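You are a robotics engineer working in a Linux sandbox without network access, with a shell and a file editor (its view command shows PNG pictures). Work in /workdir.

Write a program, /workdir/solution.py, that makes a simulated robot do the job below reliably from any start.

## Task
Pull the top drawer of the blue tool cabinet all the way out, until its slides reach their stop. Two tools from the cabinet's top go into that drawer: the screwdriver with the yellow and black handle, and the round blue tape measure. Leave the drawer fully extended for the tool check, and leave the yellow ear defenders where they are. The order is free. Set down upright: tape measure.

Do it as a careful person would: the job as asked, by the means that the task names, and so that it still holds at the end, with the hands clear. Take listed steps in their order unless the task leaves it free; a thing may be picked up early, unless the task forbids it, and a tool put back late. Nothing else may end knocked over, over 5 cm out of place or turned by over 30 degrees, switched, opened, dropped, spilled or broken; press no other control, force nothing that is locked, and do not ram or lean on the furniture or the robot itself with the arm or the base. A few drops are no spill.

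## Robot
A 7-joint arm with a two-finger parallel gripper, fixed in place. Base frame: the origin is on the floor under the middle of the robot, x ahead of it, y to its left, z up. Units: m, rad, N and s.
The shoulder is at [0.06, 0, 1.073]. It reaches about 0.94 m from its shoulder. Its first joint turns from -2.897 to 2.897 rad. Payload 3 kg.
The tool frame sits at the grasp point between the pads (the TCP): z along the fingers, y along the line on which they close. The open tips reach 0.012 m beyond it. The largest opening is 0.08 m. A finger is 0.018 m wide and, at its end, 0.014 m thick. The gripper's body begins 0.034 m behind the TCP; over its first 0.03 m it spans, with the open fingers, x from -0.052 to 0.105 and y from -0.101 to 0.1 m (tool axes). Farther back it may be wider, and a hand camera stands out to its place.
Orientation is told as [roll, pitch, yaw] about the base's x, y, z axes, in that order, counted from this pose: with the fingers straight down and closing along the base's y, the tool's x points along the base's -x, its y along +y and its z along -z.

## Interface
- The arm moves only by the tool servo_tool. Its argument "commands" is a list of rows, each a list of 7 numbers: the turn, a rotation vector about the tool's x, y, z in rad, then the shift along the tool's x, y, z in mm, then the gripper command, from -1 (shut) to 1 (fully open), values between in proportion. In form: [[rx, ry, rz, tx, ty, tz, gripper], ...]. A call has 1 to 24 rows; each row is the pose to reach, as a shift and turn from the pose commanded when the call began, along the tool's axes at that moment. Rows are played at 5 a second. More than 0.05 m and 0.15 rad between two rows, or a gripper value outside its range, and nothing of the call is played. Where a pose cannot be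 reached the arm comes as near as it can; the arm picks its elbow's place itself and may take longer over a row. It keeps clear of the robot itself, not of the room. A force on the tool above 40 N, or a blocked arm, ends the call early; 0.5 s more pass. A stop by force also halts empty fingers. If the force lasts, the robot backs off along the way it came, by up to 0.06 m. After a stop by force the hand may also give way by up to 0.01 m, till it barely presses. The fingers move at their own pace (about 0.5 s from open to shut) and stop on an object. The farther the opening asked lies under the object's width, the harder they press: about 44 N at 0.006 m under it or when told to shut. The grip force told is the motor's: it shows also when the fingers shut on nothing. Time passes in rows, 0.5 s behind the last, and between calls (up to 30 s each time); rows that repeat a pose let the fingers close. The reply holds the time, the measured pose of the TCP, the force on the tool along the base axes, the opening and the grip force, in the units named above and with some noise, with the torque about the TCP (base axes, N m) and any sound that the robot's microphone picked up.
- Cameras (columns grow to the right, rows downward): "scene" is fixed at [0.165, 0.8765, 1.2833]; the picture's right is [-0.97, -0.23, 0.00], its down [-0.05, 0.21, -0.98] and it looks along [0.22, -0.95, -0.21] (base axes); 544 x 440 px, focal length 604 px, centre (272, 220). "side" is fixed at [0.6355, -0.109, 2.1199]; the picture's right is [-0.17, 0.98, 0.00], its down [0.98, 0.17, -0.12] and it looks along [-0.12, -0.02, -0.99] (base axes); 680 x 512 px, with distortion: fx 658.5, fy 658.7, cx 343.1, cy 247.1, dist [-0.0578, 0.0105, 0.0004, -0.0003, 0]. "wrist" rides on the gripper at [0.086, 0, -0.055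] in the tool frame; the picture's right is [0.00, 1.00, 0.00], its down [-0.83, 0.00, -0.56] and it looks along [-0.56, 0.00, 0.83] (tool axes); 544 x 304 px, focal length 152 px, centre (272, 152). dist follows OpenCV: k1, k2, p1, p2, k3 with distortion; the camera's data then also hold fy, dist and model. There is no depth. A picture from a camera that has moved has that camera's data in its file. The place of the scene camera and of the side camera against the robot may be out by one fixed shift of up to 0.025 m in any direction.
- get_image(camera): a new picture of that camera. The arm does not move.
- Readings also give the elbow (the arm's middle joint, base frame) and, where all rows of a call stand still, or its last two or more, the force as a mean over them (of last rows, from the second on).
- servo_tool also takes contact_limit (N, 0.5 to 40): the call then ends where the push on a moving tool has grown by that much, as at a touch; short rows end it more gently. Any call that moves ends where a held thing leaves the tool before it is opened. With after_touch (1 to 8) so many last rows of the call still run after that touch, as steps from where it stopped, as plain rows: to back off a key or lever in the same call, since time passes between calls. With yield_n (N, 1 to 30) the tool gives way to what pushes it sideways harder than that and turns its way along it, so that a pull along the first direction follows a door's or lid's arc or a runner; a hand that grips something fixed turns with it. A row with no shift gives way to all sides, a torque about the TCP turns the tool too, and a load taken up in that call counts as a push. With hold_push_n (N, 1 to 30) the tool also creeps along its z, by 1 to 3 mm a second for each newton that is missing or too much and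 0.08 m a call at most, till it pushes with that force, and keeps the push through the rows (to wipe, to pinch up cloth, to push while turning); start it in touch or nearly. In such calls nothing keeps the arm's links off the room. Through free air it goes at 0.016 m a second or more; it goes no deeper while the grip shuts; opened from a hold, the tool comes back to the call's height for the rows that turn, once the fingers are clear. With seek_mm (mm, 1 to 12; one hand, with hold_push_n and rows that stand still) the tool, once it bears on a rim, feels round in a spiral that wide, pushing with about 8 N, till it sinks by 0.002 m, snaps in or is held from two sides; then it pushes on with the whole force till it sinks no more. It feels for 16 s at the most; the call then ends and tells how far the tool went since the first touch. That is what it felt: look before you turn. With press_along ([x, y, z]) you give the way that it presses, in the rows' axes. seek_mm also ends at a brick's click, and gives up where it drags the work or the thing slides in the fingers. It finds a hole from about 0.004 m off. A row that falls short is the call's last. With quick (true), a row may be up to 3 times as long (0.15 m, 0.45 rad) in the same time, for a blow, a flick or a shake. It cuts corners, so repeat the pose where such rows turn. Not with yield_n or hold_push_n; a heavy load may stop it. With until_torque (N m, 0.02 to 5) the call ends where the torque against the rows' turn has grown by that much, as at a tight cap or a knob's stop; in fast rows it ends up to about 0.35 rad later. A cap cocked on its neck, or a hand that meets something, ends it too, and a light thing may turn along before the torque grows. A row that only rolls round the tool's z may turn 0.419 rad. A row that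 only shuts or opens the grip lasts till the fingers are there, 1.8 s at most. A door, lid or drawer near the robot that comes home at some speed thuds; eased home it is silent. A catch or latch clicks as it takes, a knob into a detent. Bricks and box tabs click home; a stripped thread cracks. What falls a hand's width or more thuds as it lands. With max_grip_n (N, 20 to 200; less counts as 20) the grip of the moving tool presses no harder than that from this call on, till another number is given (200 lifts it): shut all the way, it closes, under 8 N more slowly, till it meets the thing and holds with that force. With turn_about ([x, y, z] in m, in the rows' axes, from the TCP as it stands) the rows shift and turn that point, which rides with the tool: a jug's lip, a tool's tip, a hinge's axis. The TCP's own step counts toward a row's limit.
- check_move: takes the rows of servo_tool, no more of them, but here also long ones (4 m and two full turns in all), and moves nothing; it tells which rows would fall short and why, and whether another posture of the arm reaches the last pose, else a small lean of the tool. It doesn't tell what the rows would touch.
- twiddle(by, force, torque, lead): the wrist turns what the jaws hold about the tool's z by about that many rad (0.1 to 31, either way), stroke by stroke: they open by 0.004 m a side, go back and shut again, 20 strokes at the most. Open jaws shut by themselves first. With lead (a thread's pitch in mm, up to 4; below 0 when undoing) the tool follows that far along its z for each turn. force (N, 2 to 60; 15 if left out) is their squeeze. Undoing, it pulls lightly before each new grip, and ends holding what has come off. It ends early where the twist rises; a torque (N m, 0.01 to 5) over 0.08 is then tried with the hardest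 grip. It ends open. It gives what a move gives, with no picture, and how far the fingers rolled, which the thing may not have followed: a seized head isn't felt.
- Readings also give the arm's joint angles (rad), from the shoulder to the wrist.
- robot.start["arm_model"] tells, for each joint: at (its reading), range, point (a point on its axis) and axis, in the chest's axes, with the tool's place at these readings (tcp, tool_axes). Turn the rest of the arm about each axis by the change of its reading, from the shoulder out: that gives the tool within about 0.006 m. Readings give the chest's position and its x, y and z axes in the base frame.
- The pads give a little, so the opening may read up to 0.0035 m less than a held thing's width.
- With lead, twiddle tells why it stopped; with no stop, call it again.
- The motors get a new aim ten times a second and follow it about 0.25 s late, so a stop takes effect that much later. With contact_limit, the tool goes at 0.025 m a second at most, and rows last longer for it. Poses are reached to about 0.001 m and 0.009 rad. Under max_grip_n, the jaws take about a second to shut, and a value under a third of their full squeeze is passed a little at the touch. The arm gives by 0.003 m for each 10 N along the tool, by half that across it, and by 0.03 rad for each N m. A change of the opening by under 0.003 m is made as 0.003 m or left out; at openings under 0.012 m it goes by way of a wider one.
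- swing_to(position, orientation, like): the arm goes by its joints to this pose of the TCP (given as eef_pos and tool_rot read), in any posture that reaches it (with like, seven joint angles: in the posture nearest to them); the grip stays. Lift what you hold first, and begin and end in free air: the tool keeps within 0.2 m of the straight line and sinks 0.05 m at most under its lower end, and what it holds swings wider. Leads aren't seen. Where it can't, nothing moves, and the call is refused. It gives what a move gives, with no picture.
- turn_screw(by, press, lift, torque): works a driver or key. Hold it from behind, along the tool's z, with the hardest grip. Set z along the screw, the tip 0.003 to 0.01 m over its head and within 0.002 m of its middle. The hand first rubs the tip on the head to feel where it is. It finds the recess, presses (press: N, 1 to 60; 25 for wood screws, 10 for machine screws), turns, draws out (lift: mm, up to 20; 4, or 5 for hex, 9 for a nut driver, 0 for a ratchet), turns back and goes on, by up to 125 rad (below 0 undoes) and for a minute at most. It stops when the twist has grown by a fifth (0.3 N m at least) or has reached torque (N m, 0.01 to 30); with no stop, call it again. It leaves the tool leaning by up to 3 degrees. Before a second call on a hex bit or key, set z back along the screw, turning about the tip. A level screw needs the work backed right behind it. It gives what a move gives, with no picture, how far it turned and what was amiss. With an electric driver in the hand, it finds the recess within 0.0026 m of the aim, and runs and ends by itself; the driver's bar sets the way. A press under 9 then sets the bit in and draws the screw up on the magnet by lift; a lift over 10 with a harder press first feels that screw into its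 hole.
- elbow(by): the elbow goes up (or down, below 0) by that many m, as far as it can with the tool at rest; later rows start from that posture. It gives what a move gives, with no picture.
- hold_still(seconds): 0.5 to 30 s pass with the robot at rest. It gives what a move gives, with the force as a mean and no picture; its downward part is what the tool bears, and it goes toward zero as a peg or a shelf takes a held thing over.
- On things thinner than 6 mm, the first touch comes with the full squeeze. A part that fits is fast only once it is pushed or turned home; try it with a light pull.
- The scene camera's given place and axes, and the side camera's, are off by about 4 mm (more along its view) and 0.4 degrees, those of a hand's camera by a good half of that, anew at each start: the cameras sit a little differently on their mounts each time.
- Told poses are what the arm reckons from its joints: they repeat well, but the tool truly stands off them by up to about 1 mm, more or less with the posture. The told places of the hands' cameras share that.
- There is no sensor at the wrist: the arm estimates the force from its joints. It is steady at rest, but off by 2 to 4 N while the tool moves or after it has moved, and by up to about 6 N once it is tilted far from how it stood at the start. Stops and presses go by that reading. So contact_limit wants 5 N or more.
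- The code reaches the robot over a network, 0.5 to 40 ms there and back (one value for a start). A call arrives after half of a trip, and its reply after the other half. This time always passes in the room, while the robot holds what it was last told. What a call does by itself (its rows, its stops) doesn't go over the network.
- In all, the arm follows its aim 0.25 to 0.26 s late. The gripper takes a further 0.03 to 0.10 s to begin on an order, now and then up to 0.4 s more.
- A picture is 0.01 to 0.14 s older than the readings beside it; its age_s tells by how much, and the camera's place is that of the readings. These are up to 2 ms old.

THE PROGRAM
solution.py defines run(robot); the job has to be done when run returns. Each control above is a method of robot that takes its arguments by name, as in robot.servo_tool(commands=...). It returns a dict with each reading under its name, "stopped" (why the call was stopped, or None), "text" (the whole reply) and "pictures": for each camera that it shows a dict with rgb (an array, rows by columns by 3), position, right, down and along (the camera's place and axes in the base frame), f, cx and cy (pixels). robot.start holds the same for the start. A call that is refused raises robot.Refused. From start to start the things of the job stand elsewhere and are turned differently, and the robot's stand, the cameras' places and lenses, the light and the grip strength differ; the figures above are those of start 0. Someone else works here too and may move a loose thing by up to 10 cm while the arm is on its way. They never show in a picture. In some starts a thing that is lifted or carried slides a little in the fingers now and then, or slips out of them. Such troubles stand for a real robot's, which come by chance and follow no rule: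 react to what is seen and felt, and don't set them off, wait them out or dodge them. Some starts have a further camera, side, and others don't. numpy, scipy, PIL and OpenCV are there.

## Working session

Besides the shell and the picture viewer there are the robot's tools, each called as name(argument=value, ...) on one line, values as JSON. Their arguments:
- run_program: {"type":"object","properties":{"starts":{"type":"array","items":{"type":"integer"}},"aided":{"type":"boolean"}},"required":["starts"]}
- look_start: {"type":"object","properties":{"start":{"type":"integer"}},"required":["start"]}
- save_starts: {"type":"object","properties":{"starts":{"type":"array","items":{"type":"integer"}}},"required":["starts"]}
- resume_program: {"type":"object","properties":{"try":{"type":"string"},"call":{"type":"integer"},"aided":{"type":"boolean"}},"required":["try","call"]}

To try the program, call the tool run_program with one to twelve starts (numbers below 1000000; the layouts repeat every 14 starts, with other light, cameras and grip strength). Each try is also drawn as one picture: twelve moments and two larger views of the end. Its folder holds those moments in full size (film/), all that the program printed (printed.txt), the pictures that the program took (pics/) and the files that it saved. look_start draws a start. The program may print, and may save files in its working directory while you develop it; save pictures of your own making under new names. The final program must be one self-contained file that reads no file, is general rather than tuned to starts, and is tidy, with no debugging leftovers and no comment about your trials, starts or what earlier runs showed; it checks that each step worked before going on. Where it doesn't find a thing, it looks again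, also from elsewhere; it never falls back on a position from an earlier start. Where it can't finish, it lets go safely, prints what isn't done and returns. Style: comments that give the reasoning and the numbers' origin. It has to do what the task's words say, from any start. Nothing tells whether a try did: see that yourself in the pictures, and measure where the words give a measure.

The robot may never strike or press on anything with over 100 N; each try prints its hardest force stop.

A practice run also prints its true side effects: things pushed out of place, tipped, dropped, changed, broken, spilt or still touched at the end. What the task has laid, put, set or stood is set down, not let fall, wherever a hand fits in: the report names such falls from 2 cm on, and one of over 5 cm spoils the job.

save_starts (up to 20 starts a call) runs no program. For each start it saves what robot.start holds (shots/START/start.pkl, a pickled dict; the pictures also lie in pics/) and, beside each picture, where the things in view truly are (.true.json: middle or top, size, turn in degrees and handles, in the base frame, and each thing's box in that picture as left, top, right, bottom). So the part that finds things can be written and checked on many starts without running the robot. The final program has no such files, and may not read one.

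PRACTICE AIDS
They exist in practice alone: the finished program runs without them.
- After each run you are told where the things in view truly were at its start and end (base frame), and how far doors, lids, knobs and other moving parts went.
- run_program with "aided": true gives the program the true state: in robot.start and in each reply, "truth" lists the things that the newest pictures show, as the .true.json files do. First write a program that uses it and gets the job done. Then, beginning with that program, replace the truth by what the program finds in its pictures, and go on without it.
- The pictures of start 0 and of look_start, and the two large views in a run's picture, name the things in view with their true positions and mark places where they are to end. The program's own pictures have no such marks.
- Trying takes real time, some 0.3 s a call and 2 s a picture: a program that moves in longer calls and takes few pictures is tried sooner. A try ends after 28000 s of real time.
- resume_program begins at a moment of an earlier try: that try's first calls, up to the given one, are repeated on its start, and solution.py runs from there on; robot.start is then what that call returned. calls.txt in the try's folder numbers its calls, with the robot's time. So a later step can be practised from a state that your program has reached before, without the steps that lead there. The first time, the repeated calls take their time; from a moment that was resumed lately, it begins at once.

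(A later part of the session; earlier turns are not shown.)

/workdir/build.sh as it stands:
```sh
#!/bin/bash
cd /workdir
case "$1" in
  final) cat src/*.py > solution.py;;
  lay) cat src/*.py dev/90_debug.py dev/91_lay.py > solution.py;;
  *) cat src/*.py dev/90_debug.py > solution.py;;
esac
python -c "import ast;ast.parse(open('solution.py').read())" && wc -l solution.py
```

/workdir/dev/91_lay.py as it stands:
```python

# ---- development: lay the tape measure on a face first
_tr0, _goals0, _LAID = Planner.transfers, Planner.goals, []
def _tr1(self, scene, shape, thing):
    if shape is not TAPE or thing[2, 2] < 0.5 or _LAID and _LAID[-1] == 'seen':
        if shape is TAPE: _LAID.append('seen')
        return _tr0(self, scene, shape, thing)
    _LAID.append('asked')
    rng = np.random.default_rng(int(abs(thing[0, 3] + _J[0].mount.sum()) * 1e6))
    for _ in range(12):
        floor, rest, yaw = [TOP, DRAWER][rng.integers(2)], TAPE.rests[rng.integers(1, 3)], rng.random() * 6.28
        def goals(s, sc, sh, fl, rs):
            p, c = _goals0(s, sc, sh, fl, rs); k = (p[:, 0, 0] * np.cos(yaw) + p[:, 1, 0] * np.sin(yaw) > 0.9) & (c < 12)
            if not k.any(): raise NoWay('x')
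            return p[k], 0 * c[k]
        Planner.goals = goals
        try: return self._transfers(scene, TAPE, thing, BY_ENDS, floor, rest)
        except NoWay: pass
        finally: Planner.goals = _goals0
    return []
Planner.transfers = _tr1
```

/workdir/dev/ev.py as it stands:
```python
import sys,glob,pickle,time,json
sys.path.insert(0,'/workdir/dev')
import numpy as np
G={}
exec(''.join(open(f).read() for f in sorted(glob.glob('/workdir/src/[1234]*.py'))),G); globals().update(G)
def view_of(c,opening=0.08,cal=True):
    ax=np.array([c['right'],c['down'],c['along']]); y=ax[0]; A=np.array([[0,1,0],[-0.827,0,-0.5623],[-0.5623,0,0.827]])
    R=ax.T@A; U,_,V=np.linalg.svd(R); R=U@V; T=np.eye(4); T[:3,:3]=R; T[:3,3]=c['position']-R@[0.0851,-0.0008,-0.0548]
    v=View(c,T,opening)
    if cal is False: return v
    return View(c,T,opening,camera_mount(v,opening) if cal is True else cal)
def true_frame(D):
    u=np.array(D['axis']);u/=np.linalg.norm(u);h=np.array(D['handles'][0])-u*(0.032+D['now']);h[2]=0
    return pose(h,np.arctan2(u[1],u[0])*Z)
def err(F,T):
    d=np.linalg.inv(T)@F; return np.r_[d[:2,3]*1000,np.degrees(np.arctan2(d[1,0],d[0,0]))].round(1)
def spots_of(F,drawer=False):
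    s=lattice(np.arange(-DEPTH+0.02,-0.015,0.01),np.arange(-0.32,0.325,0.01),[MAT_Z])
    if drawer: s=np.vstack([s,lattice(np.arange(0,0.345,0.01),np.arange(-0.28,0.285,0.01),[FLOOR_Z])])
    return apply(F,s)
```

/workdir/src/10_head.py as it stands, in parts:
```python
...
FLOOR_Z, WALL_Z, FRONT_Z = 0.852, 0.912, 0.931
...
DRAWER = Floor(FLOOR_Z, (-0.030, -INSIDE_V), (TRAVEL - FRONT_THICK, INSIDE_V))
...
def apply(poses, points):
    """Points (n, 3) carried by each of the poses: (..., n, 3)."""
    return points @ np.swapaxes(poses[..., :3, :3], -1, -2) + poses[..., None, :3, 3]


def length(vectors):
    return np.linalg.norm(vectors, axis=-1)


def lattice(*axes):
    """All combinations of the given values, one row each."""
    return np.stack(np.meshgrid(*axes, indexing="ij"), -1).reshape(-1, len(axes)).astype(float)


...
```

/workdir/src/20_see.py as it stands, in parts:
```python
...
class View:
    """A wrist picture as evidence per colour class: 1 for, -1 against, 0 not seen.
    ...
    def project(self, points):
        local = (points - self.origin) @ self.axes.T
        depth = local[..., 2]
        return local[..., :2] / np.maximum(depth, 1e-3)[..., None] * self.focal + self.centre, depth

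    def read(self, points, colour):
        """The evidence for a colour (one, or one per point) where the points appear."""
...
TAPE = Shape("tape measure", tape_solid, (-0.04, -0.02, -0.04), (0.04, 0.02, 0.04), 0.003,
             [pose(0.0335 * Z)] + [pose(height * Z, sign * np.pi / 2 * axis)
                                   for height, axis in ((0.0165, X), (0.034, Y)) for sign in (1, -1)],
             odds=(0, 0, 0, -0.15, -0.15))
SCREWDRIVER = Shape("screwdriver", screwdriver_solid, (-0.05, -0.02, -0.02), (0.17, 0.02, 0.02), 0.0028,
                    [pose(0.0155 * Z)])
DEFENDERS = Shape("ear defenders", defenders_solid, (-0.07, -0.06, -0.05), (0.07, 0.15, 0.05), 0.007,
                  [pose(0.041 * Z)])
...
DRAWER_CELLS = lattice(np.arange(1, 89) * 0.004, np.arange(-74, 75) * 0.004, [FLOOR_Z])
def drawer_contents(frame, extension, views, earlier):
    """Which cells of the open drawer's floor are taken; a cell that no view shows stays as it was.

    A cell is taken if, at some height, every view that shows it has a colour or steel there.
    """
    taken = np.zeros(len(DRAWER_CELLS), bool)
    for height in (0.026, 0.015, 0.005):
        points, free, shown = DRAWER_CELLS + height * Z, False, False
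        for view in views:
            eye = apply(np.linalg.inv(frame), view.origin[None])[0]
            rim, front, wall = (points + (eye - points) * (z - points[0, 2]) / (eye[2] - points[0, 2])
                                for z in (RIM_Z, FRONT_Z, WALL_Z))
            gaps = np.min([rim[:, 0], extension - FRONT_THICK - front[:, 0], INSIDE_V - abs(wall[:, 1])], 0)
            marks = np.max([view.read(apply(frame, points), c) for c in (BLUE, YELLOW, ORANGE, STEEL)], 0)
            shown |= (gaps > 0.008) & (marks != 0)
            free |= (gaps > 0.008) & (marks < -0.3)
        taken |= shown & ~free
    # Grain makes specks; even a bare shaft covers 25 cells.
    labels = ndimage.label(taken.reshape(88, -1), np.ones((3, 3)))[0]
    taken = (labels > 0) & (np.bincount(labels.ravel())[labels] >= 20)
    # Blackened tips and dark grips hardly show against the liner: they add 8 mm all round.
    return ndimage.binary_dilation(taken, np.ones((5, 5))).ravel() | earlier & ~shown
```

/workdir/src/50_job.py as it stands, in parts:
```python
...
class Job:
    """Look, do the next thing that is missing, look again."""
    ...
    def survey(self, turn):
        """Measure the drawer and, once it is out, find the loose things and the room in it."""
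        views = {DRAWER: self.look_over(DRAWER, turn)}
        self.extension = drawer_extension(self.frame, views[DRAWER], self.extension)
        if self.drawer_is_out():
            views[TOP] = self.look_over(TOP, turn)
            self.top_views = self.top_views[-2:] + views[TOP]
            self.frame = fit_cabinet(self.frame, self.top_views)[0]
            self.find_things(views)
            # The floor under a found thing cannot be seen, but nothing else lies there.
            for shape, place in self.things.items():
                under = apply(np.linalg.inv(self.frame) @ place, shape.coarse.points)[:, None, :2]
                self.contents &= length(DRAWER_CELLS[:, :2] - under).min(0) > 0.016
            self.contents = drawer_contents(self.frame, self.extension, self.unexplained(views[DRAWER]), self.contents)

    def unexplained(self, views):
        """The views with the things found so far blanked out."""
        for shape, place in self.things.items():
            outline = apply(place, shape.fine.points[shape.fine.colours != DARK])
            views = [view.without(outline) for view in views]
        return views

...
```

View /workdir/pics/z.png

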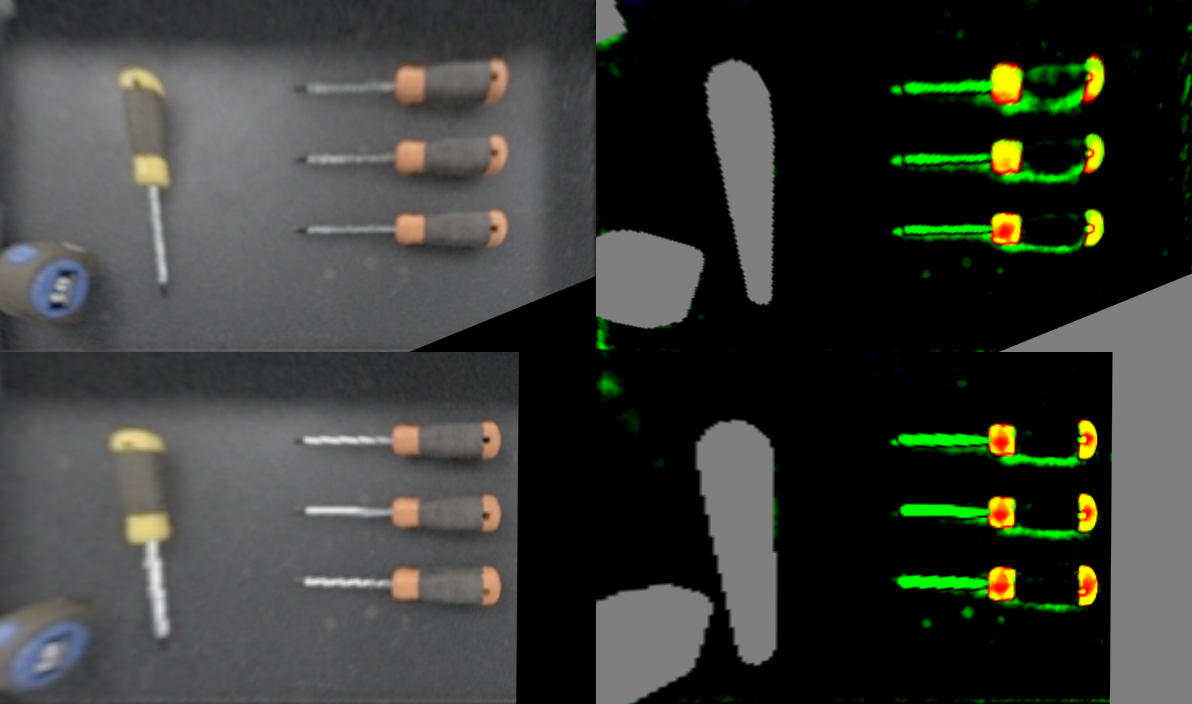

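```bash
cd /workdir && python - <<'EOF'
def sub(path, old, new):
    s=open(path).read(); assert s.count(old)==1, (path, old, s.count(old)); open(path,'w').write(s.replace(old,new))
p='src/20_see.py'
sub(p,'''    A cell is taken if, at some height, every view that shows it has a colour or steel there.
''','''    A cell is taken if, at some height, a view has a colour or steel there and none the bare liner.
''')
sub(p,'''        points, free, shown = DRAWER_CELLS + height * Z, False, False
''','''        points, marked, free = DRAWER_CELLS + height * Z, False, False
''')
sub(p,'''            shown |= (gaps > 0.008) & (marks != 0)
''','''            marked |= (gaps > 0.008) & (marks > 0)
''')
sub(p,'''        taken |= shown & ~free
''','''        taken |= marked & ~free
''')
sub(p,'''.ravel() | earlier & ~shown''','''.ravel() | earlier & ~(marked | free)''')
EOF
cd dev && python e6.py && cat > e8.py <<'EOF'
from ev import *
exec(open('/workdir/src/50_job.py').read(),G); globals().update(G)
S=pickle.load(open('/workdir/shots/8/start.pkl','rb'))
class R: start=S
J=Job(R); ms=[]
for d in sorted(glob.glob('/workdir/runs/021_*'))+sorted(glob.glob('/workdir/runs/020_*')):
    L=pickle.load(open(d+'/log.pkl','rb')); l=L[-1]; J.frame=l['frame']; J.things={s:l['things'][s.name] for s in (DEFENDERS,SCREWDRIVER,TAPE)}
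    vs=[View(l['picture'],l['tool'],l['opening'],l['mount']) for l in L[-4:-2]]
    C=drawer_contents(J.frame,0.375,J.unexplained(vs),np.zeros(len(DRAWER_CELLS),bool))
    g=apply(J.frame,lattice(np.arange(2,178)*0.002,np.arange(-148,150)*0.002,[FLOOR_Z+0.008]))
    px=vs[1].project(g)[0].reshape(176,298,2).astype(np.float32)
    im=cv2.remap((255*(L[-3]['picture']['rgb']/255.)**0.6).astype(np.uint8),px[...,0],px[...,1],cv2.INTER_LINEAR)
    m=cv2.resize(C.reshape(88,-1).astype(np.uint8),(298,176),interpolation=cv2.INTER_NEAREST); im[m>0]=im[m>0]*0.7+(0,75,0); ms.append(im)
cv2.imwrite('/workdir/pics/z.png',np.vstack([np.hstack(ms[i:i+4]) for i in range(0,16,4)])[...,::-1])
EOF
python e8.py
```

```text
35
4 1873 9 1840 14 1875 19 1789 plans 64; 23 1755 plans 68; 
4 1873 9 1840 14 1875 19 1788 plans 64; 23 1754 plans 68; 
```

View /workdir/pics/z.png

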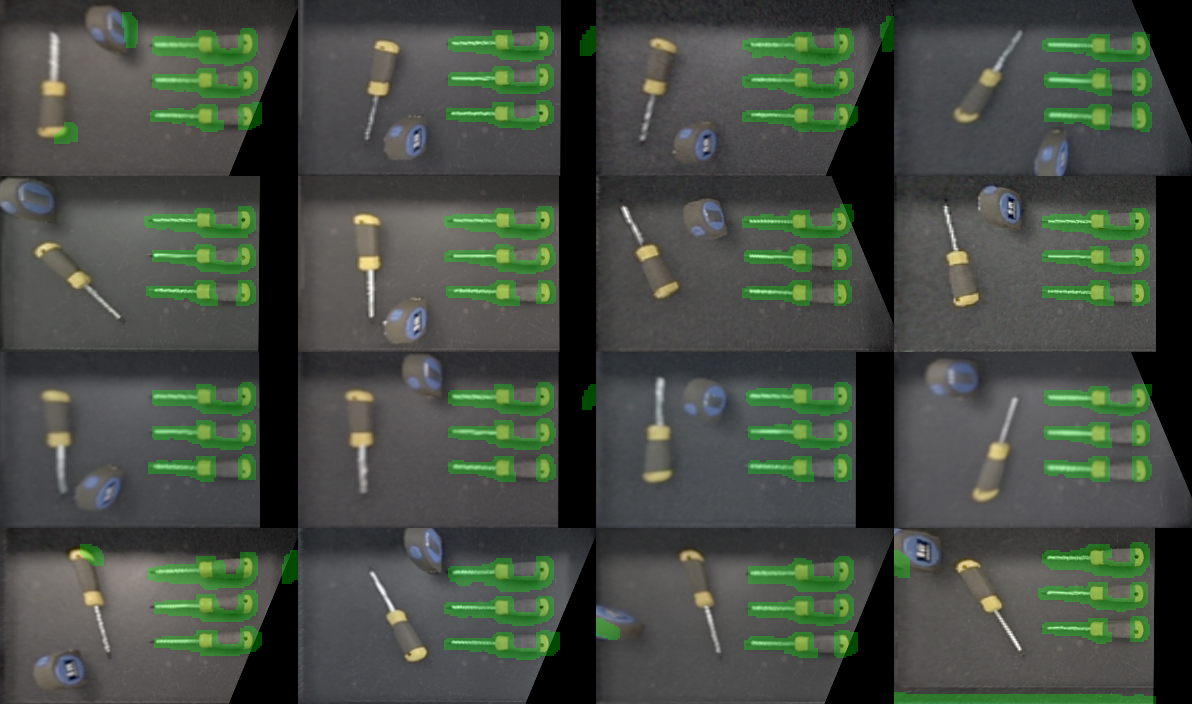

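```bash
cd /workdir && python - <<'EOF'
def sub(path, old, new):
    s=open(path).read(); assert s.count(old)==1, (path, old, s.count(old)); open(path,'w').write(s.replace(old,new))
p='src/50_job.py'
sub(p,'''            # The floor under a found thing cannot be seen, but nothing else lies there.
            for shape, place in self.things.items():
                under = apply(np.linalg.inv(self.frame) @ place, shape.coarse.points)[:, None, :2]
                self.contents &= length(DRAWER_CELLS[:, :2] - under).min(0) > 0.016
            self.contents = drawer_contents(self.frame, self.extension, self.unexplained(views[DRAWER]), self.contents)
''','''            self.contents = drawer_contents(self.frame, self.extension, self.unexplained(views[DRAWER]), self.contents)
            # What is marked under or just beside a found thing is that thing's own fringe.
            for shape, place in self.things.items():
                points = apply(np.linalg.inv(self.frame) @ place, shape.coarse.points)
                self.contents &= length(DRAWER_CELLS[:, :2] - points[:, None, :2]).min(0) > 0.022
''')
EOF
./build.sh
```

```text
1373 solution.py
```

run_program(starts=[138,139,140,141,142,143,144,145,146,147,148,149])

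```text
start 138: the program ran to its end; ended at 230 s after 113 calls; force stops 0; side effects: none; picture: runs/022_start138/film.png
truly, at the start (base frame, m): top tool cabinet drawer middle [0.35, -0.621, 0.872], slid to 0.0 (shut 0.0, open 0.375); flat screwdriver middle [0.182, -0.661, 0.975], turned 65.0 degrees; tape measure middle [0.197, -0.837, 0.993], turned 4.0 degrees
truly, at the end (base frame, m): top tool cabinet drawer middle [0.35, -0.246, 0.872], slid to 0.375 (shut 0.0, open 0.375); flat screwdriver middle [0.444, -0.27, 0.867], turned 134.0 degrees; top tool cabinet drawer inside top [0.35, -0.336, 0.852], turned -180.0 degrees; tape measure middle [0.531, -0.449, 0.886], turned 1.0 degrees; cross screwdriver middle [0.25, -0.396, 0.867], turned 0.0 degrees
truly, parts that move: top tool cabinet drawer slides from 0 (shut) to 375 (open) mm: 0 at the start, 0 to 375 on the way, 375 at the end; second tool cabinet drawer slides from 0 (shut) to 375 (open) mm: 0 at the start, 0 to 0 on the way, 0 at the end; third tool cabinet drawer slides from 0 (shut) to 375 (open) mm: 0 at the start, 0 to 0 on the way, 0 at the end; fourth tool cabinet drawer slides from 0 (shut) to 375 (open) mm: 0 at the start, 0 to 0 on the way, 0 at the end
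Done: the drawer is out at its stop, with the screwdriver and the upright tape measure in it.

start 139: the program ran to its end; ended at 247 s after 130 calls; force stops 0; side effects: none; picture: runs/022_start139/film.png
truly, at the start (base frame, m): top tool cabinet drawer middle [0.621, 0.35, 0.872], slid to 0.0 (shut 0.0, open 0.375); flat screwdriver middle [0.75, 0.169, 0.975], turned 174.0 degrees; tape measure middle [0.591, 0.346, 0.993], turned 39.0 degrees
truly, at the end (base frame, m): top tool cabinet drawer middle [0.28, 0.35, 0.872], slid to 0.3417 (shut 0.0, open 0.375); flat screwdriver middle [0.299, 0.446, 0.867], turned -135.0 degrees; top tool cabinet drawer inside top [0.369, 0.35, 0.852], turned -90.0 degrees; tape measure middle [0.434, 0.577, 0.886], turned 0.0 degrees; ear defenders middle [0.868, 0.5, 1.001], turned 20.0 degrees
truly, parts that move: top tool cabinet drawer slides from 0 (shut) to 375 (open) mm: 0 at the start, 0 to 342 on the way, 341.7 at the end; second tool cabinet drawer slides from 0 (shut) to 375 (open) mm: 0 at the start, 0 to 0 on the way, 0 at the end; third tool cabinet drawer slides from 0 (shut) to 375 (open) mm: 0 at the start, 0 to 0 on the way, 0 at the end; fourth tool cabinet drawer slides from 0 (shut) to 375 (open) mm: 0 at the start, 0 to 0 on the way, 0 at the end
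Not done: something bars the drawer's way 0.032 m before its slides' stop.

start 140: the program ran to its end; ended at 258 s after 139 calls; force stops 0; side effects: none; picture: runs/022_start140/film.png
truly, at the start (base frame, m): top tool cabinet drawer middle [0.722, -0.227, 0.872], slid to 0.0 (shut 0.0, open 0.375); flat screwdriver middle [0.785, -0.404, 0.975], turned -29.0 degrees; tape measure middle [0.645, -0.444, 0.993], turned 46.0 degrees
truly, at the end (base frame, m): top tool cabinet drawer middle [0.457, 0.038, 0.872], slid to 0.375 (shut 0.0, open 0.375); flat screwdriver middle [0.637, 0.11, 0.867], turned -45.0 degrees; top tool cabinet drawer inside top [0.52, -0.025, 0.852], turned -135.0 degrees; tape measure middle [0.608, -0.03, 0.886], turned -45.0 degrees; ear defenders middle [0.946, -0.239, 1.001], turned -25.0 degrees; cross screwdriver middle [0.492, -0.139, 0.867], turned 45.0 degrees
truly, parts that move: top tool cabinet drawer slides from 0 (shut) to 375 (open) mm: 0 at the start, 0 to 375 on the way, 375 at the end; second tool cabinet drawer slides from 0 (shut) to 375 (open) mm: 0 at the start, 0 to 0 on the way, 0 at the end; third tool cabinet drawer slides from 0 (shut) to 375 (open) mm: 0 at the start, 0 to 0 on the way, 0 at the end; fourth tool cabinet drawer slides from 0 (shut) to 375 (open) mm: 0 at the start, 0 to 0 on the way, 0 at the end
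Done: the drawer is out at its stop, with the screwdriver and the upright tape measure in it.

start 141: the program ran to its end; ended at 230 s after 116 calls; force stops 0; side effects: none; picture: runs/022_start141/film.png
truly, at the start (base frame, m): top tool cabinet drawer middle [0.671, 0.4, 0.872], slid to 0.0 (shut 0.0, open 0.375); flat screwdriver middle [0.73, 0.146, 0.975], turned 46.0 degrees; tape measure middle [0.803, 0.297, 0.993], turned 4.0 degrees
truly, at the end (base frame, m): top tool cabinet drawer middle [0.296, 0.4, 0.872], slid to 0.375 (shut 0.0, open 0.375); flat screwdriver middle [0.351, 0.547, 0.867], turned -165.0 degrees; top tool cabinet drawer inside top [0.386, 0.4, 0.852], turned -90.0 degrees; tape measure middle [0.268, 0.612, 0.886], turned 150.0 degrees; ear defenders middle [0.714, 0.55, 1.001], turned 20.0 degrees
truly, parts that move: top tool cabinet drawer slides from 0 (shut) to 375 (open) mm: 0 at the start, 0 to 375 on the way, 375 at the end; second tool cabinet drawer slides from 0 (shut) to 375 (open) mm: 0 at the start, 0 to 0 on the way, 0 at the end; third tool cabinet drawer slides from 0 (shut) to 375 (open) mm: 0 at the start, 0 to 0 on the way, 0 at the end; fourth tool cabinet drawer slides from 0 (shut) to 375 (open) mm: 0 at the start, 0 to 0 on the way, 0 at the end
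Done: the drawer is out at its stop, with the screwdriver and the upright tape measure in it.

start 142: the program ran to its end; ended at 221 s after 112 calls; force stops 0; side effects: none; picture: runs/022_start142/film.png
truly, at the start (base frame, m): top tool cabinet drawer middle [0.722, -0.227, 0.872], slid to 0.0 (shut 0.0, open 0.375); flat screwdriver middle [0.704, -0.467, 0.975], turned 61.0 degrees; tape measure middle [0.678, -0.179, 0.993], turned -28.0 degrees
truly, at the end (base frame, m): top tool cabinet drawer middle [0.457, 0.038, 0.872], slid to 0.375 (shut 0.0, open 0.375); flat screwdriver middle [0.599, 0.127, 0.867], turned 120.0 degrees; top tool cabinet drawer inside top [0.52, -0.025, 0.852], turned -135.0 degrees; tape measure middle [0.463, 0.1, 0.886], turned -29.0 degrees; ear defenders middle [0.929, -0.16, 1.001], turned -25.0 degrees; cross screwdriver middle [0.492, -0.139, 0.867], turned 45.0 degrees
truly, parts that move: top tool cabinet drawer slides from 0 (shut) to 375 (open) mm: 0 at the start, 0 to 375 on the way, 375 at the end; second tool cabinet drawer slides from 0 (shut) to 375 (open) mm: 0 at the start, 0 to 0 on the way, 0 at the end; third tool cabinet drawer slides from 0 (shut) to 375 (open) mm: 0 at the start, 0 to 0 on the way, 0 at the end; fourth tool cabinet drawer slides from 0 (shut) to 375 (open) mm: 0 at the start, 0 to 0 on the way, 0 at the end
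Done: the drawer is out at its stop, with the screwdriver and the upright tape measure in it.

start 143: the program ran to its end; ended at 263 s after 138 calls; force stops 0; side effects: none; picture: runs/022_start143/film.png
truly, at the start (base frame, m): top tool cabinet drawer middle [0.722, 0.268, 0.872], slid to 0.0 (shut 0.0, open 0.375); flat screwdriver middle [0.822, 0.023, 0.975], turned -133.0 degrees; tape measure middle [0.624, 0.17, 0.993], turned -129.0 degrees
truly, at the end (base frame, m): top tool cabinet drawer middle [0.457, 0.533, 0.872], slid to 0.375 (shut 0.0, open 0.375); flat screwdriver middle [0.597, 0.544, 0.867], turned -60.0 degrees; top tool cabinet drawer inside top [0.52, 0.47, 0.852], turned -135.0 degrees; tape measure middle [0.408, 0.565, 0.886], turned -45.0 degrees; ear defenders middle [1.0, 0.203, 1.001], turned -25.0 degrees
truly, parts that move: top tool cabinet drawer slides from 0 (shut) to 375 (open) mm: 0 at the start, 0 to 375 on the way, 375 at the end; second tool cabinet drawer slides from 0 (shut) to 375 (open) mm: 0 at the start, 0 to 0 on the way, 0 at the end; third tool cabinet drawer slides from 0 (shut) to 375 (open) mm: 0 at the start, 0 to 0 on the way, 0 at the end; fourth tool cabinet drawer slides from 0 (shut) to 375 (open) mm: 0 at the start, 0 to 0 on the way, 0 at the end
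Done: the drawer is out at its stop, with the screwdriver and the upright tape measure in it.

start 144: the program ran to its end; ended at 224 s after 112 calls; force stops 0; side effects: none; picture: runs/022_start144/film.png
truly, at the start (base frame, m): top tool cabinet drawer middle [0.621, 0.4, 0.872], slid to 0.0 (shut 0.0, open 0.375); flat screwdriver middle [0.581, 0.249, 0.975], turned 119.0 degrees; tape measure middle [0.809, 0.195, 0.993], turned 147.0 degrees
truly, at the end (base frame, m): top tool cabinet drawer middle [0.246, 0.4, 0.872], slid to 0.3749 (shut 0.0, open 0.375); flat screwdriver middle [0.326, 0.504, 0.867], turned -180.0 degrees; top tool cabinet drawer inside top [0.336, 0.4, 0.852], turned -90.0 degrees; tape measure middle [0.217, 0.624, 0.886], turned 180.0 degrees; ear defenders middle [0.788, 0.55, 1.001], turned 20.0 degrees
truly, parts that move: top tool cabinet drawer slides from 0 (shut) to 375 (open) mm: 0 at the start, 0 to 375 on the way, 374.9 at the end; second tool cabinet drawer slides from 0 (shut) to 375 (open) mm: 0 at the start, 0 to 0 on the way, 0 at the end; third tool cabinet drawer slides from 0 (shut) to 375 (open) mm: 0 at the start, 0 to 0 on the way, 0 at the end; fourth tool cabinet drawer slides from 0 (shut) to 375 (open) mm: 0 at the start, 0 to 0 on the way, 0 at the end
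Done: the drawer is out at its stop, with the screwdriver and the upright tape measure in it.

start 145: the program ran to its end; ended at 231 s after 118 calls; force stops 0; side effects: none; picture: runs/022_start145/film.png
truly, at the start (base frame, m): top tool cabinet drawer middle [0.671, 0.3, 0.872], slid to 0.0 (shut 0.0, open 0.375); flat screwdriver middle [0.777, 0.054, 0.975], turned 27.0 degrees; tape measure middle [0.605, 0.228, 0.993], turned -72.0 degrees
truly, at the end (base frame, m): top tool cabinet drawer middle [0.296, 0.3, 0.872], slid to 0.375 (shut 0.0, open 0.375); flat screwdriver middle [0.349, 0.372, 0.867], turned -179.0 degrees; top tool cabinet drawer inside top [0.386, 0.3, 0.852], turned -90.0 degrees; tape measure middle [0.408, 0.541, 0.886], turned -90.0 degrees; cross screwdriver middle [0.446, 0.2, 0.867], turned 90.0 degrees
truly, parts that move: top tool cabinet drawer slides from 0 (shut) to 375 (open) mm: 0 at the start, 0 to 375 on the way, 375 at the end; second tool cabinet drawer slides from 0 (shut) to 375 (open) mm: 0 at the start, 0 to 0 on the way, 0 at the end; third tool cabinet drawer slides from 0 (shut) to 375 (open) mm: 0 at the start, 0 to 0 on the way, 0 at the end; fourth tool cabinet drawer slides from 0 (shut) to 375 (open) mm: 0 at the start, 0 to 0 on the way, 0 at the end
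Done: the drawer is out at its stop, with the screwdriver and the upright tape measure in it.

start 146: the program ran to its end; ended at 255 s after 138 calls; force stops 0; side effects: none; picture: runs/022_start146/film.png
truly, at the start (base frame, m): top tool cabinet drawer middle [0.521, 0.5, 0.872], slid to 0.0 (shut 0.0, open 0.375); flat screwdriver middle [0.641, 0.431, 0.975], turned 24.0 degrees; tape measure middle [0.502, 0.575, 0.993], turned -142.0 degrees
truly, at the end (base frame, m): top tool cabinet drawer middle [0.146, 0.5, 0.872], slid to 0.375 (shut 0.0, open 0.375); flat screwdriver middle [0.24, 0.674, 0.867], turned -1.0 degrees; top tool cabinet drawer inside top [0.236, 0.5, 0.852], turned -90.0 degrees; tape measure middle [0.345, 0.543, 0.886], turned -180.0 degrees; ear defenders middle [0.729, 0.65, 1.001], turned 20.0 degrees
truly, parts that move: top tool cabinet drawer slides from 0 (shut) to 375 (open) mm: 0 at the start, 0 to 375 on the way, 375 at the end; second tool cabinet drawer slides from 0 (shut) to 375 (open) mm: 0 at the start, 0 to 0 on the way, 0 at the end; third tool cabinet drawer slides from 0 (shut) to 375 (open) mm: 0 at the start, 0 to 0 on the way, 0 at the end; fourth tool cabinet drawer slides from 0 (shut) to 375 (open) mm: 0 at the start, 0 to 0 on the way, 0 at the end
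Done: the drawer is out at its stop, with the screwdriver and the upright tape measure in it.

start 147: the program ran to its end; ended at 215 s after 112 calls; force stops 0; side effects: none; picture: runs/022_start147/film.png
truly, at the start (base frame, m): top tool cabinet drawer middle [0.671, 0.35, 0.872], slid to 0.0 (shut 0.0, open 0.375); flat screwdriver middle [0.85, 0.174, 0.975], turned -2.0 degrees; tape measure middle [0.699, 0.269, 0.993], turned 101.0 degrees
truly, at the end (base frame, m): top tool cabinet drawer middle [0.296, 0.35, 0.872], slid to 0.375 (shut 0.0, open 0.375); flat screwdriver middle [0.375, 0.502, 0.867], turned -92.0 degrees; top tool cabinet drawer inside top [0.386, 0.35, 0.852], turned -90.0 degrees; tape measure middle [0.468, 0.397, 0.886], turned 0.0 degrees; ear defenders middle [0.801, 0.5, 1.001], turned 20.0 degrees
truly, parts that move: top tool cabinet drawer slides from 0 (shut) to 375 (open) mm: 0 at the start, 0 to 375 on the way, 375 at the end; second tool cabinet drawer slides from 0 (shut) to 375 (open) mm: 0 at the start, 0 to 0 on the way, 0 at the end; third tool cabinet drawer slides from 0 (shut) to 375 (open) mm: 0 at the start, 0 to 0 on the way, 0 at the end; fourth tool cabinet drawer slides from 0 (shut) to 375 (open) mm: 0 at the start, 0 to 0 on the way, 0 at the end
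Done: the drawer is out at its stop, with the screwdriver and the upright tape measure in it.

start 148: the program ran to its end; ended at 220 s after 113 calls; force stops 0; side effects: none; picture: runs/022_start148/film.png
truly, at the start (base frame, m): top tool cabinet drawer middle [0.671, 0.35, 0.872], slid to 0.0 (shut 0.0, open 0.375); flat screwdriver middle [0.574, 0.16, 0.975], turned 90.0 degrees; tape measure middle [0.681, 0.178, 0.993], turned -147.0 degrees
truly, at the end (base frame, m): top tool cabinet drawer middle [0.296, 0.35, 0.872], slid to 0.375 (shut 0.0, open 0.375); flat screwdriver middle [0.36, 0.537, 0.867], turned -176.0 degrees; top tool cabinet drawer inside top [0.386, 0.35, 0.852], turned -90.0 degrees; tape measure middle [0.271, 0.427, 0.886], turned 0.0 degrees; ear defenders middle [0.724, 0.5, 1.001], turned 20.0 degrees
truly, parts that move: top tool cabinet drawer slides from 0 (shut) to 375 (open) mm: 0 at the start, 0 to 375 on the way, 375 at the end; second tool cabinet drawer slides from 0 (shut) to 375 (open) mm: 0 at the start, 0 to 0 on the way, 0 at the end; third tool cabinet drawer slides from 0 (shut) to 375 (open) mm: 0 at the start, 0 to 0 on the way, 0 at the end; fourth tool cabinet drawer slides from 0 (shut) to 375 (open) mm: 0 at the start, 0 to 0 on the way, 0 at the end
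Done: the drawer is out at its stop, with the screwdriver and the upright tape measure in it.

start 149: the program ran to its end; ended at 220 s after 112 calls; force stops 0; side effects: none; picture: runs/022_start149/film.png
truly, at the start (base frame, m): top tool cabinet drawer middle [0.671, 0.4, 0.872], slid to 0.0 (shut 0.0, open 0.375); flat screwdriver middle [0.65, 0.334, 0.975], turned 78.0 degrees; tape measure middle [0.851, 0.098, 0.993], turned 164.0 degrees
truly, at the end (base frame, m): top tool cabinet drawer middle [0.296, 0.4, 0.872], slid to 0.375 (shut 0.0, open 0.375); flat screwdriver middle [0.347, 0.565, 0.867], turned -180.0 degrees; top tool cabinet drawer inside top [0.386, 0.4, 0.852], turned -90.0 degrees; tape measure middle [0.273, 0.446, 0.886], turned 30.0 degrees
truly, parts that move: top tool cabinet drawer slides from 0 (shut) to 375 (open) mm: 0 at the start, 0 to 375 on the way, 375 at the end; second tool cabinet drawer slides from 0 (shut) to 375 (open) mm: 0 at the start, 0 to 0 on the way, 0 at the end; third tool cabinet drawer slides from 0 (shut) to 375 (open) mm: 0 at the start, 0 to 0 on the way, 0 at the end; fourth tool cabinet drawer slides from 0 (shut) to 375 (open) mm: 0 at the start, 0 to 0 on the way, 0 at the end
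Done: the drawer is out at its stop, with the screwdriver and the upright tape measure in it.
```

run_program(starts=[1150,1151,1152,1153,1154,1155,1156,1157,1158,1159,1160,1162])

```text
start 1150: the program ran to its end; ended at 218 s after 112 calls; force stops 0; side effects: none; picture: runs/023_start1150/film.png
truly, at the start (base frame, m): top tool cabinet drawer middle [0.722, -0.227, 0.872], slid to 0.0 (shut 0.0, open 0.375); flat screwdriver middle [0.704, -0.466, 0.975], turned 61.0 degrees; tape measure middle [0.678, -0.179, 0.993], turned -28.0 degrees
truly, at the end (base frame, m): top tool cabinet drawer middle [0.457, 0.038, 0.872], slid to 0.375 (shut 0.0, open 0.375); flat screwdriver middle [0.599, 0.104, 0.867], turned 135.0 degrees; top tool cabinet drawer inside top [0.52, -0.025, 0.852], turned -135.0 degrees; tape measure middle [0.483, 0.097, 0.886], turned -30.0 degrees; ear defenders middle [0.929, -0.159, 1.001], turned -25.0 degrees; cross screwdriver middle [0.492, -0.138, 0.867], turned 45.0 degrees
truly, parts that move: top tool cabinet drawer slides from 0 (shut) to 375 (open) mm: 0 at the start, 0 to 375 on the way, 375 at the end; second tool cabinet drawer slides from 0 (shut) to 375 (open) mm: 0 at the start, 0 to 0 on the way, 0 at the end; third tool cabinet drawer slides from 0 (shut) to 375 (open) mm: 0 at the start, 0 to 0 on the way, 0 at the end; fourth tool cabinet drawer slides from 0 (shut) to 375 (open) mm: 0 at the start, 0 to 0 on the way, 0 at the end
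Done: the drawer is out at its stop, with the screwdriver and the upright tape measure in it.

start 1151: the program ran to its end; ended at 312 s after 167 calls; force stops 0; side effects: none; picture: runs/023_start1151/film.png
truly, at the start (base frame, m): top tool cabinet drawer middle [0.722, 0.268, 0.872], slid to 0.0 (shut 0.0, open 0.375); flat screwdriver middle [0.822, 0.023, 0.975], turned -133.0 degrees; tape measure middle [0.624, 0.169, 0.993], turned -129.0 degrees
truly, at the end (base frame, m): top tool cabinet drawer middle [0.457, 0.533, 0.872], slid to 0.375 (shut 0.0, open 0.375); flat screwdriver middle [0.621, 0.548, 0.865], turned -70.0 degrees; top tool cabinet drawer inside top [0.52, 0.47, 0.852], turned -135.0 degrees; tape measure middle [0.42, 0.573, 0.886], turned -45.0 degrees; ear defenders middle [1.0, 0.202, 1.001], turned -25.0 degrees
truly, parts that move: top tool cabinet drawer slides from 0 (shut) to 375 (open) mm: 0 at the start, 0 to 375 on the way, 375 at the end; second tool cabinet drawer slides from 0 (shut) to 375 (open) mm: 0 at the start, 0 to 0 on the way, 0 at the end; third tool cabinet drawer slides from 0 (shut) to 375 (open) mm: 0 at the start, 0 to 0 on the way, 0 at the end; fourth tool cabinet drawer slides from 0 (shut) to 375 (open) mm: 0 at the start, 0 to 0 on the way, 0 at the end
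Done: the drawer is out at its stop, with the screwdriver and the upright tape measure in it.

start 1152: the program ran to its end; ended at 228 s after 113 calls; force stops 0; side effects: none; picture: runs/023_start1152/film.png
truly, at the start (base frame, m): top tool cabinet drawer middle [0.621, 0.4, 0.872], slid to 0.0 (shut 0.0, open 0.375); flat screwdriver middle [0.581, 0.249, 0.975], turned 119.0 degrees; tape measure middle [0.809, 0.195, 0.993], turned 147.0 degrees
truly, at the end (base frame, m): top tool cabinet drawer middle [0.246, 0.4, 0.872], slid to 0.375 (shut 0.0, open 0.375); flat screwdriver middle [0.296, 0.565, 0.867], turned -179.0 degrees; top tool cabinet drawer inside top [0.336, 0.4, 0.852], turned -90.0 degrees; tape measure middle [0.22, 0.492, 0.886], turned 180.0 degrees; ear defenders middle [0.788, 0.55, 1.001], turned 20.0 degrees
truly, parts that move: top tool cabinet drawer slides from 0 (shut) to 375 (open) mm: 0 at the start, 0 to 375 on the way, 375 at the end; second tool cabinet drawer slides from 0 (shut) to 375 (open) mm: 0 at the start, 0 to 0 on the way, 0 at the end; third tool cabinet drawer slides from 0 (shut) to 375 (open) mm: 0 at the start, 0 to 0 on the way, 0 at the end; fourth tool cabinet drawer slides from 0 (shut) to 375 (open) mm: 0 at the start, 0 to 0 on the way, 0 at the end
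Done: the drawer is out at its stop, with the screwdriver and the upright tape measure in it.

start 1153: the program ran to its end; ended at 236 s after 116 calls; force stops 0; side effects: none; picture: runs/023_start1153/film.png
truly, at the start (base frame, m): top tool cabinet drawer middle [0.671, 0.3, 0.872], slid to 0.0 (shut 0.0, open 0.375); flat screwdriver middle [0.777, 0.054, 0.975], turned 27.0 degrees; tape measure middle [0.605, 0.228, 0.993], turned -72.0 degrees
truly, at the end (base frame, m): top tool cabinet drawer middle [0.296, 0.3, 0.872], slid to 0.375 (shut 0.0, open 0.375); flat screwdriver middle [0.347, 0.449, 0.867], turned -179.0 degrees; top tool cabinet drawer inside top [0.386, 0.3, 0.852], turned -90.0 degrees; tape measure middle [0.272, 0.525, 0.886], turned -30.0 degrees; cross screwdriver middle [0.446, 0.2, 0.867], turned 90.0 degrees
truly, parts that move: top tool cabinet drawer slides from 0 (shut) to 375 (open) mm: 0 at the start, 0 to 375 on the way, 375 at the end; second tool cabinet drawer slides from 0 (shut) to 375 (open) mm: 0 at the start, 0 to 0 on the way, 0 at the end; third tool cabinet drawer slides from 0 (shut) to 375 (open) mm: 0 at the start, 0 to 0 on the way, 0 at the end; fourth tool cabinet drawer slides from 0 (shut) to 375 (open) mm: 0 at the start, 0 to 0 on the way, 0 at the end
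Done: the drawer is out at its stop, with the screwdriver and the upright tape measure in it.

start 1154: the program ran to its end; ended at 263 s after 138 calls; force stops 0; side effects: none; picture: runs/023_start1154/film.png
truly, at the start (base frame, m): top tool cabinet drawer middle [0.521, 0.5, 0.872], slid to 0.0 (shut 0.0, open 0.375); flat screwdriver middle [0.641, 0.431, 0.975], turned 24.0 degrees; tape measure middle [0.502, 0.575, 0.993], turned -142.0 degrees
truly, at the end (base frame, m): top tool cabinet drawer middle [0.146, 0.5, 0.872], slid to 0.375 (shut 0.0, open 0.375); flat screwdriver middle [0.152, 0.654, 0.867], turned 120.0 degrees; top tool cabinet drawer inside top [0.236, 0.5, 0.852], turned -90.0 degrees; tape measure middle [0.332, 0.651, 0.886], turned 180.0 degrees; ear defenders middle [0.729, 0.65, 1.001], turned 20.0 degrees
truly, parts that move: top tool cabinet drawer slides from 0 (shut) to 375 (open) mm: 0 at the start, 0 to 375 on the way, 375 at the end; second tool cabinet drawer slides from 0 (shut) to 375 (open) mm: 0 at the start, 0 to 0 on the way, 0 at the end; third tool cabinet drawer slides from 0 (shut) to 375 (open) mm: 0 at the start, 0 to 0 on the way, 0 at the end; fourth tool cabinet drawer slides from 0 (shut) to 375 (open) mm: 0 at the start, 0 to 0 on the way, 0 at the end
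Done: the drawer is out at its stop, with the screwdriver and the upright tape measure in it.

start 1155: the program ran to its end; ended at 226 s after 113 calls; force stops 0; side effects: none; picture: runs/023_start1155/film.png
truly, at the start (base frame, m): top tool cabinet drawer middle [0.671, 0.35, 0.872], slid to 0.0 (shut 0.0, open 0.375); flat screwdriver middle [0.85, 0.174, 0.975], turned -2.0 degrees; tape measure middle [0.699, 0.269, 0.993], turned 101.0 degrees
truly, at the end (base frame, m): top tool cabinet drawer middle [0.296, 0.35, 0.872], slid to 0.375 (shut 0.0, open 0.375); flat screwdriver middle [0.374, 0.5, 0.867], turned 0.0 degrees; top tool cabinet drawer inside top [0.386, 0.35, 0.852], turned -90.0 degrees; tape measure middle [0.405, 0.591, 0.886], turned 90.0 degrees; ear defenders middle [0.801, 0.5, 1.001], turned 20.0 degrees
truly, parts that move: top tool cabinet drawer slides from 0 (shut) to 375 (open) mm: 0 at the start, 0 to 375 on the way, 375 at the end; second tool cabinet drawer slides from 0 (shut) to 375 (open) mm: 0 at the start, 0 to 0 on the way, 0 at the end; third tool cabinet drawer slides from 0 (shut) to 375 (open) mm: 0 at the start, 0 to 0 on the way, 0 at the end; fourth tool cabinet drawer slides from 0 (shut) to 375 (open) mm: 0 at the start, 0 to 0 on the way, 0 at the end
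Done: the drawer is out at its stop, with the screwdriver and the upright tape measure in it.

start 1156: the program ran to its end; ended at 273 s after 138 calls; force stops 0; side effects: none; picture: runs/023_start1156/film.png
truly, at the start (base frame, m): top tool cabinet drawer middle [0.671, 0.35, 0.872], slid to 0.0 (shut 0.0, open 0.375); flat screwdriver middle [0.574, 0.16, 0.975], turned 90.0 degrees; tape measure middle [0.681, 0.178, 0.993], turned -147.0 degrees
truly, at the end (base frame, m): top tool cabinet drawer middle [0.296, 0.35, 0.872], slid to 0.375 (shut 0.0, open 0.375); flat screwdriver middle [0.361, 0.531, 0.867], turned -179.0 degrees; top tool cabinet drawer inside top [0.386, 0.35, 0.852], turned -90.0 degrees; tape measure middle [0.269, 0.428, 0.886], turned -2.0 degrees; ear defenders middle [0.724, 0.5, 1.001], turned 20.0 degrees
truly, parts that move: top tool cabinet drawer slides from 0 (shut) to 375 (open) mm: 0 at the start, 0 to 375 on the way, 375 at the end; second tool cabinet drawer slides from 0 (shut) to 375 (open) mm: 0 at the start, 0 to 0 on the way, 0 at the end; third tool cabinet drawer slides from 0 (shut) to 375 (open) mm: 0 at the start, 0 to 0 on the way, 0 at the end; fourth tool cabinet drawer slides from 0 (shut) to 375 (open) mm: 0 at the start, 0 to 0 on the way, 0 at the end
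Done: the drawer is out at its stop, with the screwdriver and the upright tape measure in it.

start 1157: the program ran to its end; ended at 223 s after 113 calls; force stops 0; side effects: none; picture: runs/023_start1157/film.png
truly, at the start (base frame, m): top tool cabinet drawer middle [0.671, 0.4, 0.872], slid to 0.0 (shut 0.0, open 0.375); flat screwdriver middle [0.65, 0.334, 0.975], turned 78.0 degrees; tape measure middle [0.851, 0.098, 0.993], turned 164.0 degrees
truly, at the end (base frame, m): top tool cabinet drawer middle [0.296, 0.4, 0.872], slid to 0.375 (shut 0.0, open 0.375); flat screwdriver middle [0.321, 0.592, 0.867], turned 150.0 degrees; top tool cabinet drawer inside top [0.386, 0.4, 0.852], turned -90.0 degrees; tape measure middle [0.482, 0.428, 0.886], turned 179.0 degrees
truly, parts that move: top tool cabinet drawer slides from 0 (shut) to 375 (open) mm: 0 at the start, 0 to 375 on the way, 375 at the end; second tool cabinet drawer slides from 0 (shut) to 375 (open) mm: 0 at the start, 0 to 0 on the way, 0 at the end; third tool cabinet drawer slides from 0 (shut) to 375 (open) mm: 0 at the start, 0 to 0 on the way, 0 at the end; fourth tool cabinet drawer slides from 0 (shut) to 375 (open) mm: 0 at the start, 0 to 0 on the way, 0 at the end
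Done: the drawer is out at its stop, with the screwdriver and the upright tape measure in it.

start 1158: the program ran to its end; ended at 267 s after 139 calls; force stops 0; side effects: none; picture: runs/023_start1158/film.png
truly, at the start (base frame, m): top tool cabinet drawer middle [0.671, 0.35, 0.872], slid to 0.0 (shut 0.0, open 0.375); flat screwdriver middle [0.697, 0.315, 0.975], turned 15.0 degrees; tape measure middle [0.871, 0.214, 0.993], turned 126.0 degrees
truly, at the end (base frame, m): top tool cabinet drawer middle [0.296, 0.35, 0.872], slid to 0.375 (shut 0.0, open 0.375); flat screwdriver middle [0.387, 0.425, 0.867], turned -14.0 degrees; top tool cabinet drawer inside top [0.386, 0.35, 0.852], turned -90.0 degrees; tape measure middle [0.466, 0.5, 0.886], turned 180.0 degrees; ear defenders middle [0.724, 0.5, 1.001], turned 20.0 degrees
truly, parts that move: top tool cabinet drawer slides from 0 (shut) to 375 (open) mm: 0 at the start, 0 to 375 on the way, 375 at the end; second tool cabinet drawer slides from 0 (shut) to 375 (open) mm: 0 at the start, 0 to 0 on the way, 0 at the end; third tool cabinet drawer slides from 0 (shut) to 375 (open) mm: 0 at the start, 0 to 0 on the way, 0 at the end; fourth tool cabinet drawer slides from 0 (shut) to 375 (open) mm: 0 at the start, 0 to 0 on the way, 0 at the end
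Done: the drawer is out at its stop, with the screwdriver and the upright tape measure in it.

start 1159: the program ran to its end; ended at 216 s after 112 calls; force stops 0; side effects: none; picture: runs/023_start1159/film.png
truly, at the start (base frame, m): top tool cabinet drawer middle [0.722, 0.127, 0.872], slid to 0.0 (shut 0.0, open 0.375); flat screwdriver middle [0.671, 0.142, 0.975], turned -148.0 degrees; tape measure middle [0.745, -0.183, 0.993], turned 93.0 degrees
truly, at the end (base frame, m): top tool cabinet drawer middle [0.457, 0.392, 0.872], slid to 0.375 (shut 0.0, open 0.375); flat screwdriver middle [0.628, 0.431, 0.867], turned -59.0 degrees; top tool cabinet drawer inside top [0.52, 0.328, 0.852], turned -135.0 degrees; tape measure middle [0.618, 0.269, 0.886], turned 135.0 degrees; ear defenders middle [0.924, 0.137, 1.001], turned -25.0 degrees
truly, parts that move: top tool cabinet drawer slides from 0 (shut) to 375 (open) mm: 0 at the start, 0 to 375 on the way, 375 at the end; second tool cabinet drawer slides from 0 (shut) to 375 (open) mm: 0 at the start, 0 to 0 on the way, 0 at the end; third tool cabinet drawer slides from 0 (shut) to 375 (open) mm: 0 at the start, 0 to 0 on the way, 0 at the end; fourth tool cabinet drawer slides from 0 (shut) to 375 (open) mm: 0 at the start, 0 to 0 on the way, 0 at the end
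Done: the drawer is out at its stop, with the screwdriver and the upright tape measure in it.

start 1160: the program ran to its end; ended at 238 s after 119 calls; force stops 0; side effects: none; picture: runs/023_start1160/film.png
truly, at the start (base frame, m): top tool cabinet drawer middle [0.35, -0.621, 0.872], slid to 0.0 (shut 0.0, open 0.375); flat screwdriver middle [0.182, -0.661, 0.975], turned 65.0 degrees; tape measure middle [0.197, -0.837, 0.993], turned 4.0 degrees
truly, at the end (base frame, m): top tool cabinet drawer middle [0.35, -0.246, 0.872], slid to 0.375 (shut 0.0, open 0.375); flat screwdriver middle [0.473, -0.283, 0.867], turned 134.0 degrees; top tool cabinet drawer inside top [0.35, -0.336, 0.852], turned 180.0 degrees; tape measure middle [0.531, -0.448, 0.886], turned 3.0 degrees; cross screwdriver middle [0.25, -0.396, 0.867], turned 0.0 degrees
truly, parts that move: top tool cabinet drawer slides from 0 (shut) to 375 (open) mm: 0 at the start, 0 to 375 on the way, 375 at the end; second tool cabinet drawer slides from 0 (shut) to 375 (open) mm: 0 at the start, 0 to 0 on the way, 0 at the end; third tool cabinet drawer slides from 0 (shut) to 375 (open) mm: 0 at the start, 0 to 0 on the way, 0 at the end; fourth tool cabinet drawer slides from 0 (shut) to 375 (open) mm: 0 at the start, 0 to 0 on the way, 0 at the end
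Done: the drawer is out at its stop, with the screwdriver and the upright tape measure in it.

start 1162: the program ran to its end; ended at 278 s after 140 calls; force stops 0; side effects: none; picture: runs/023_start1162/film.png
truly, at the start (base frame, m): top tool cabinet drawer middle [0.722, -0.227, 0.872], slid to 0.0 (shut 0.0, open 0.375); flat screwdriver middle [0.785, -0.404, 0.975], turned -29.0 degrees; tape measure middle [0.645, -0.444, 0.993], turned 46.0 degrees
truly, at the end (base frame, m): top tool cabinet drawer middle [0.457, 0.038, 0.872], slid to 0.3749 (shut 0.0, open 0.375); flat screwdriver middle [0.638, 0.093, 0.867], turned -44.0 degrees; top tool cabinet drawer inside top [0.52, -0.025, 0.852], turned -135.0 degrees; tape measure middle [0.62, -0.038, 0.886], turned 135.0 degrees; ear defenders middle [0.946, -0.239, 1.001], turned -25.0 degrees; cross screwdriver middle [0.492, -0.138, 0.867], turned 45.0 degrees
truly, parts that move: top tool cabinet drawer slides from 0 (shut) to 375 (open) mm: 0 at the start, 0 to 375 on the way, 374.9 at the end; second tool cabinet drawer slides from 0 (shut) to 375 (open) mm: 0 at the start, 0 to 0 on the way, 0 at the end; third tool cabinet drawer slides from 0 (shut) to 375 (open) mm: 0 at the start, 0 to 0 on the way, 0 at the end; fourth tool cabinet drawer slides from 0 (shut) to 375 (open) mm: 0 at the start, 0 to 0 on the way, 0 at the end
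Done: the drawer is out at its stop, with the screwdriver and the upright tape measure in it.
```

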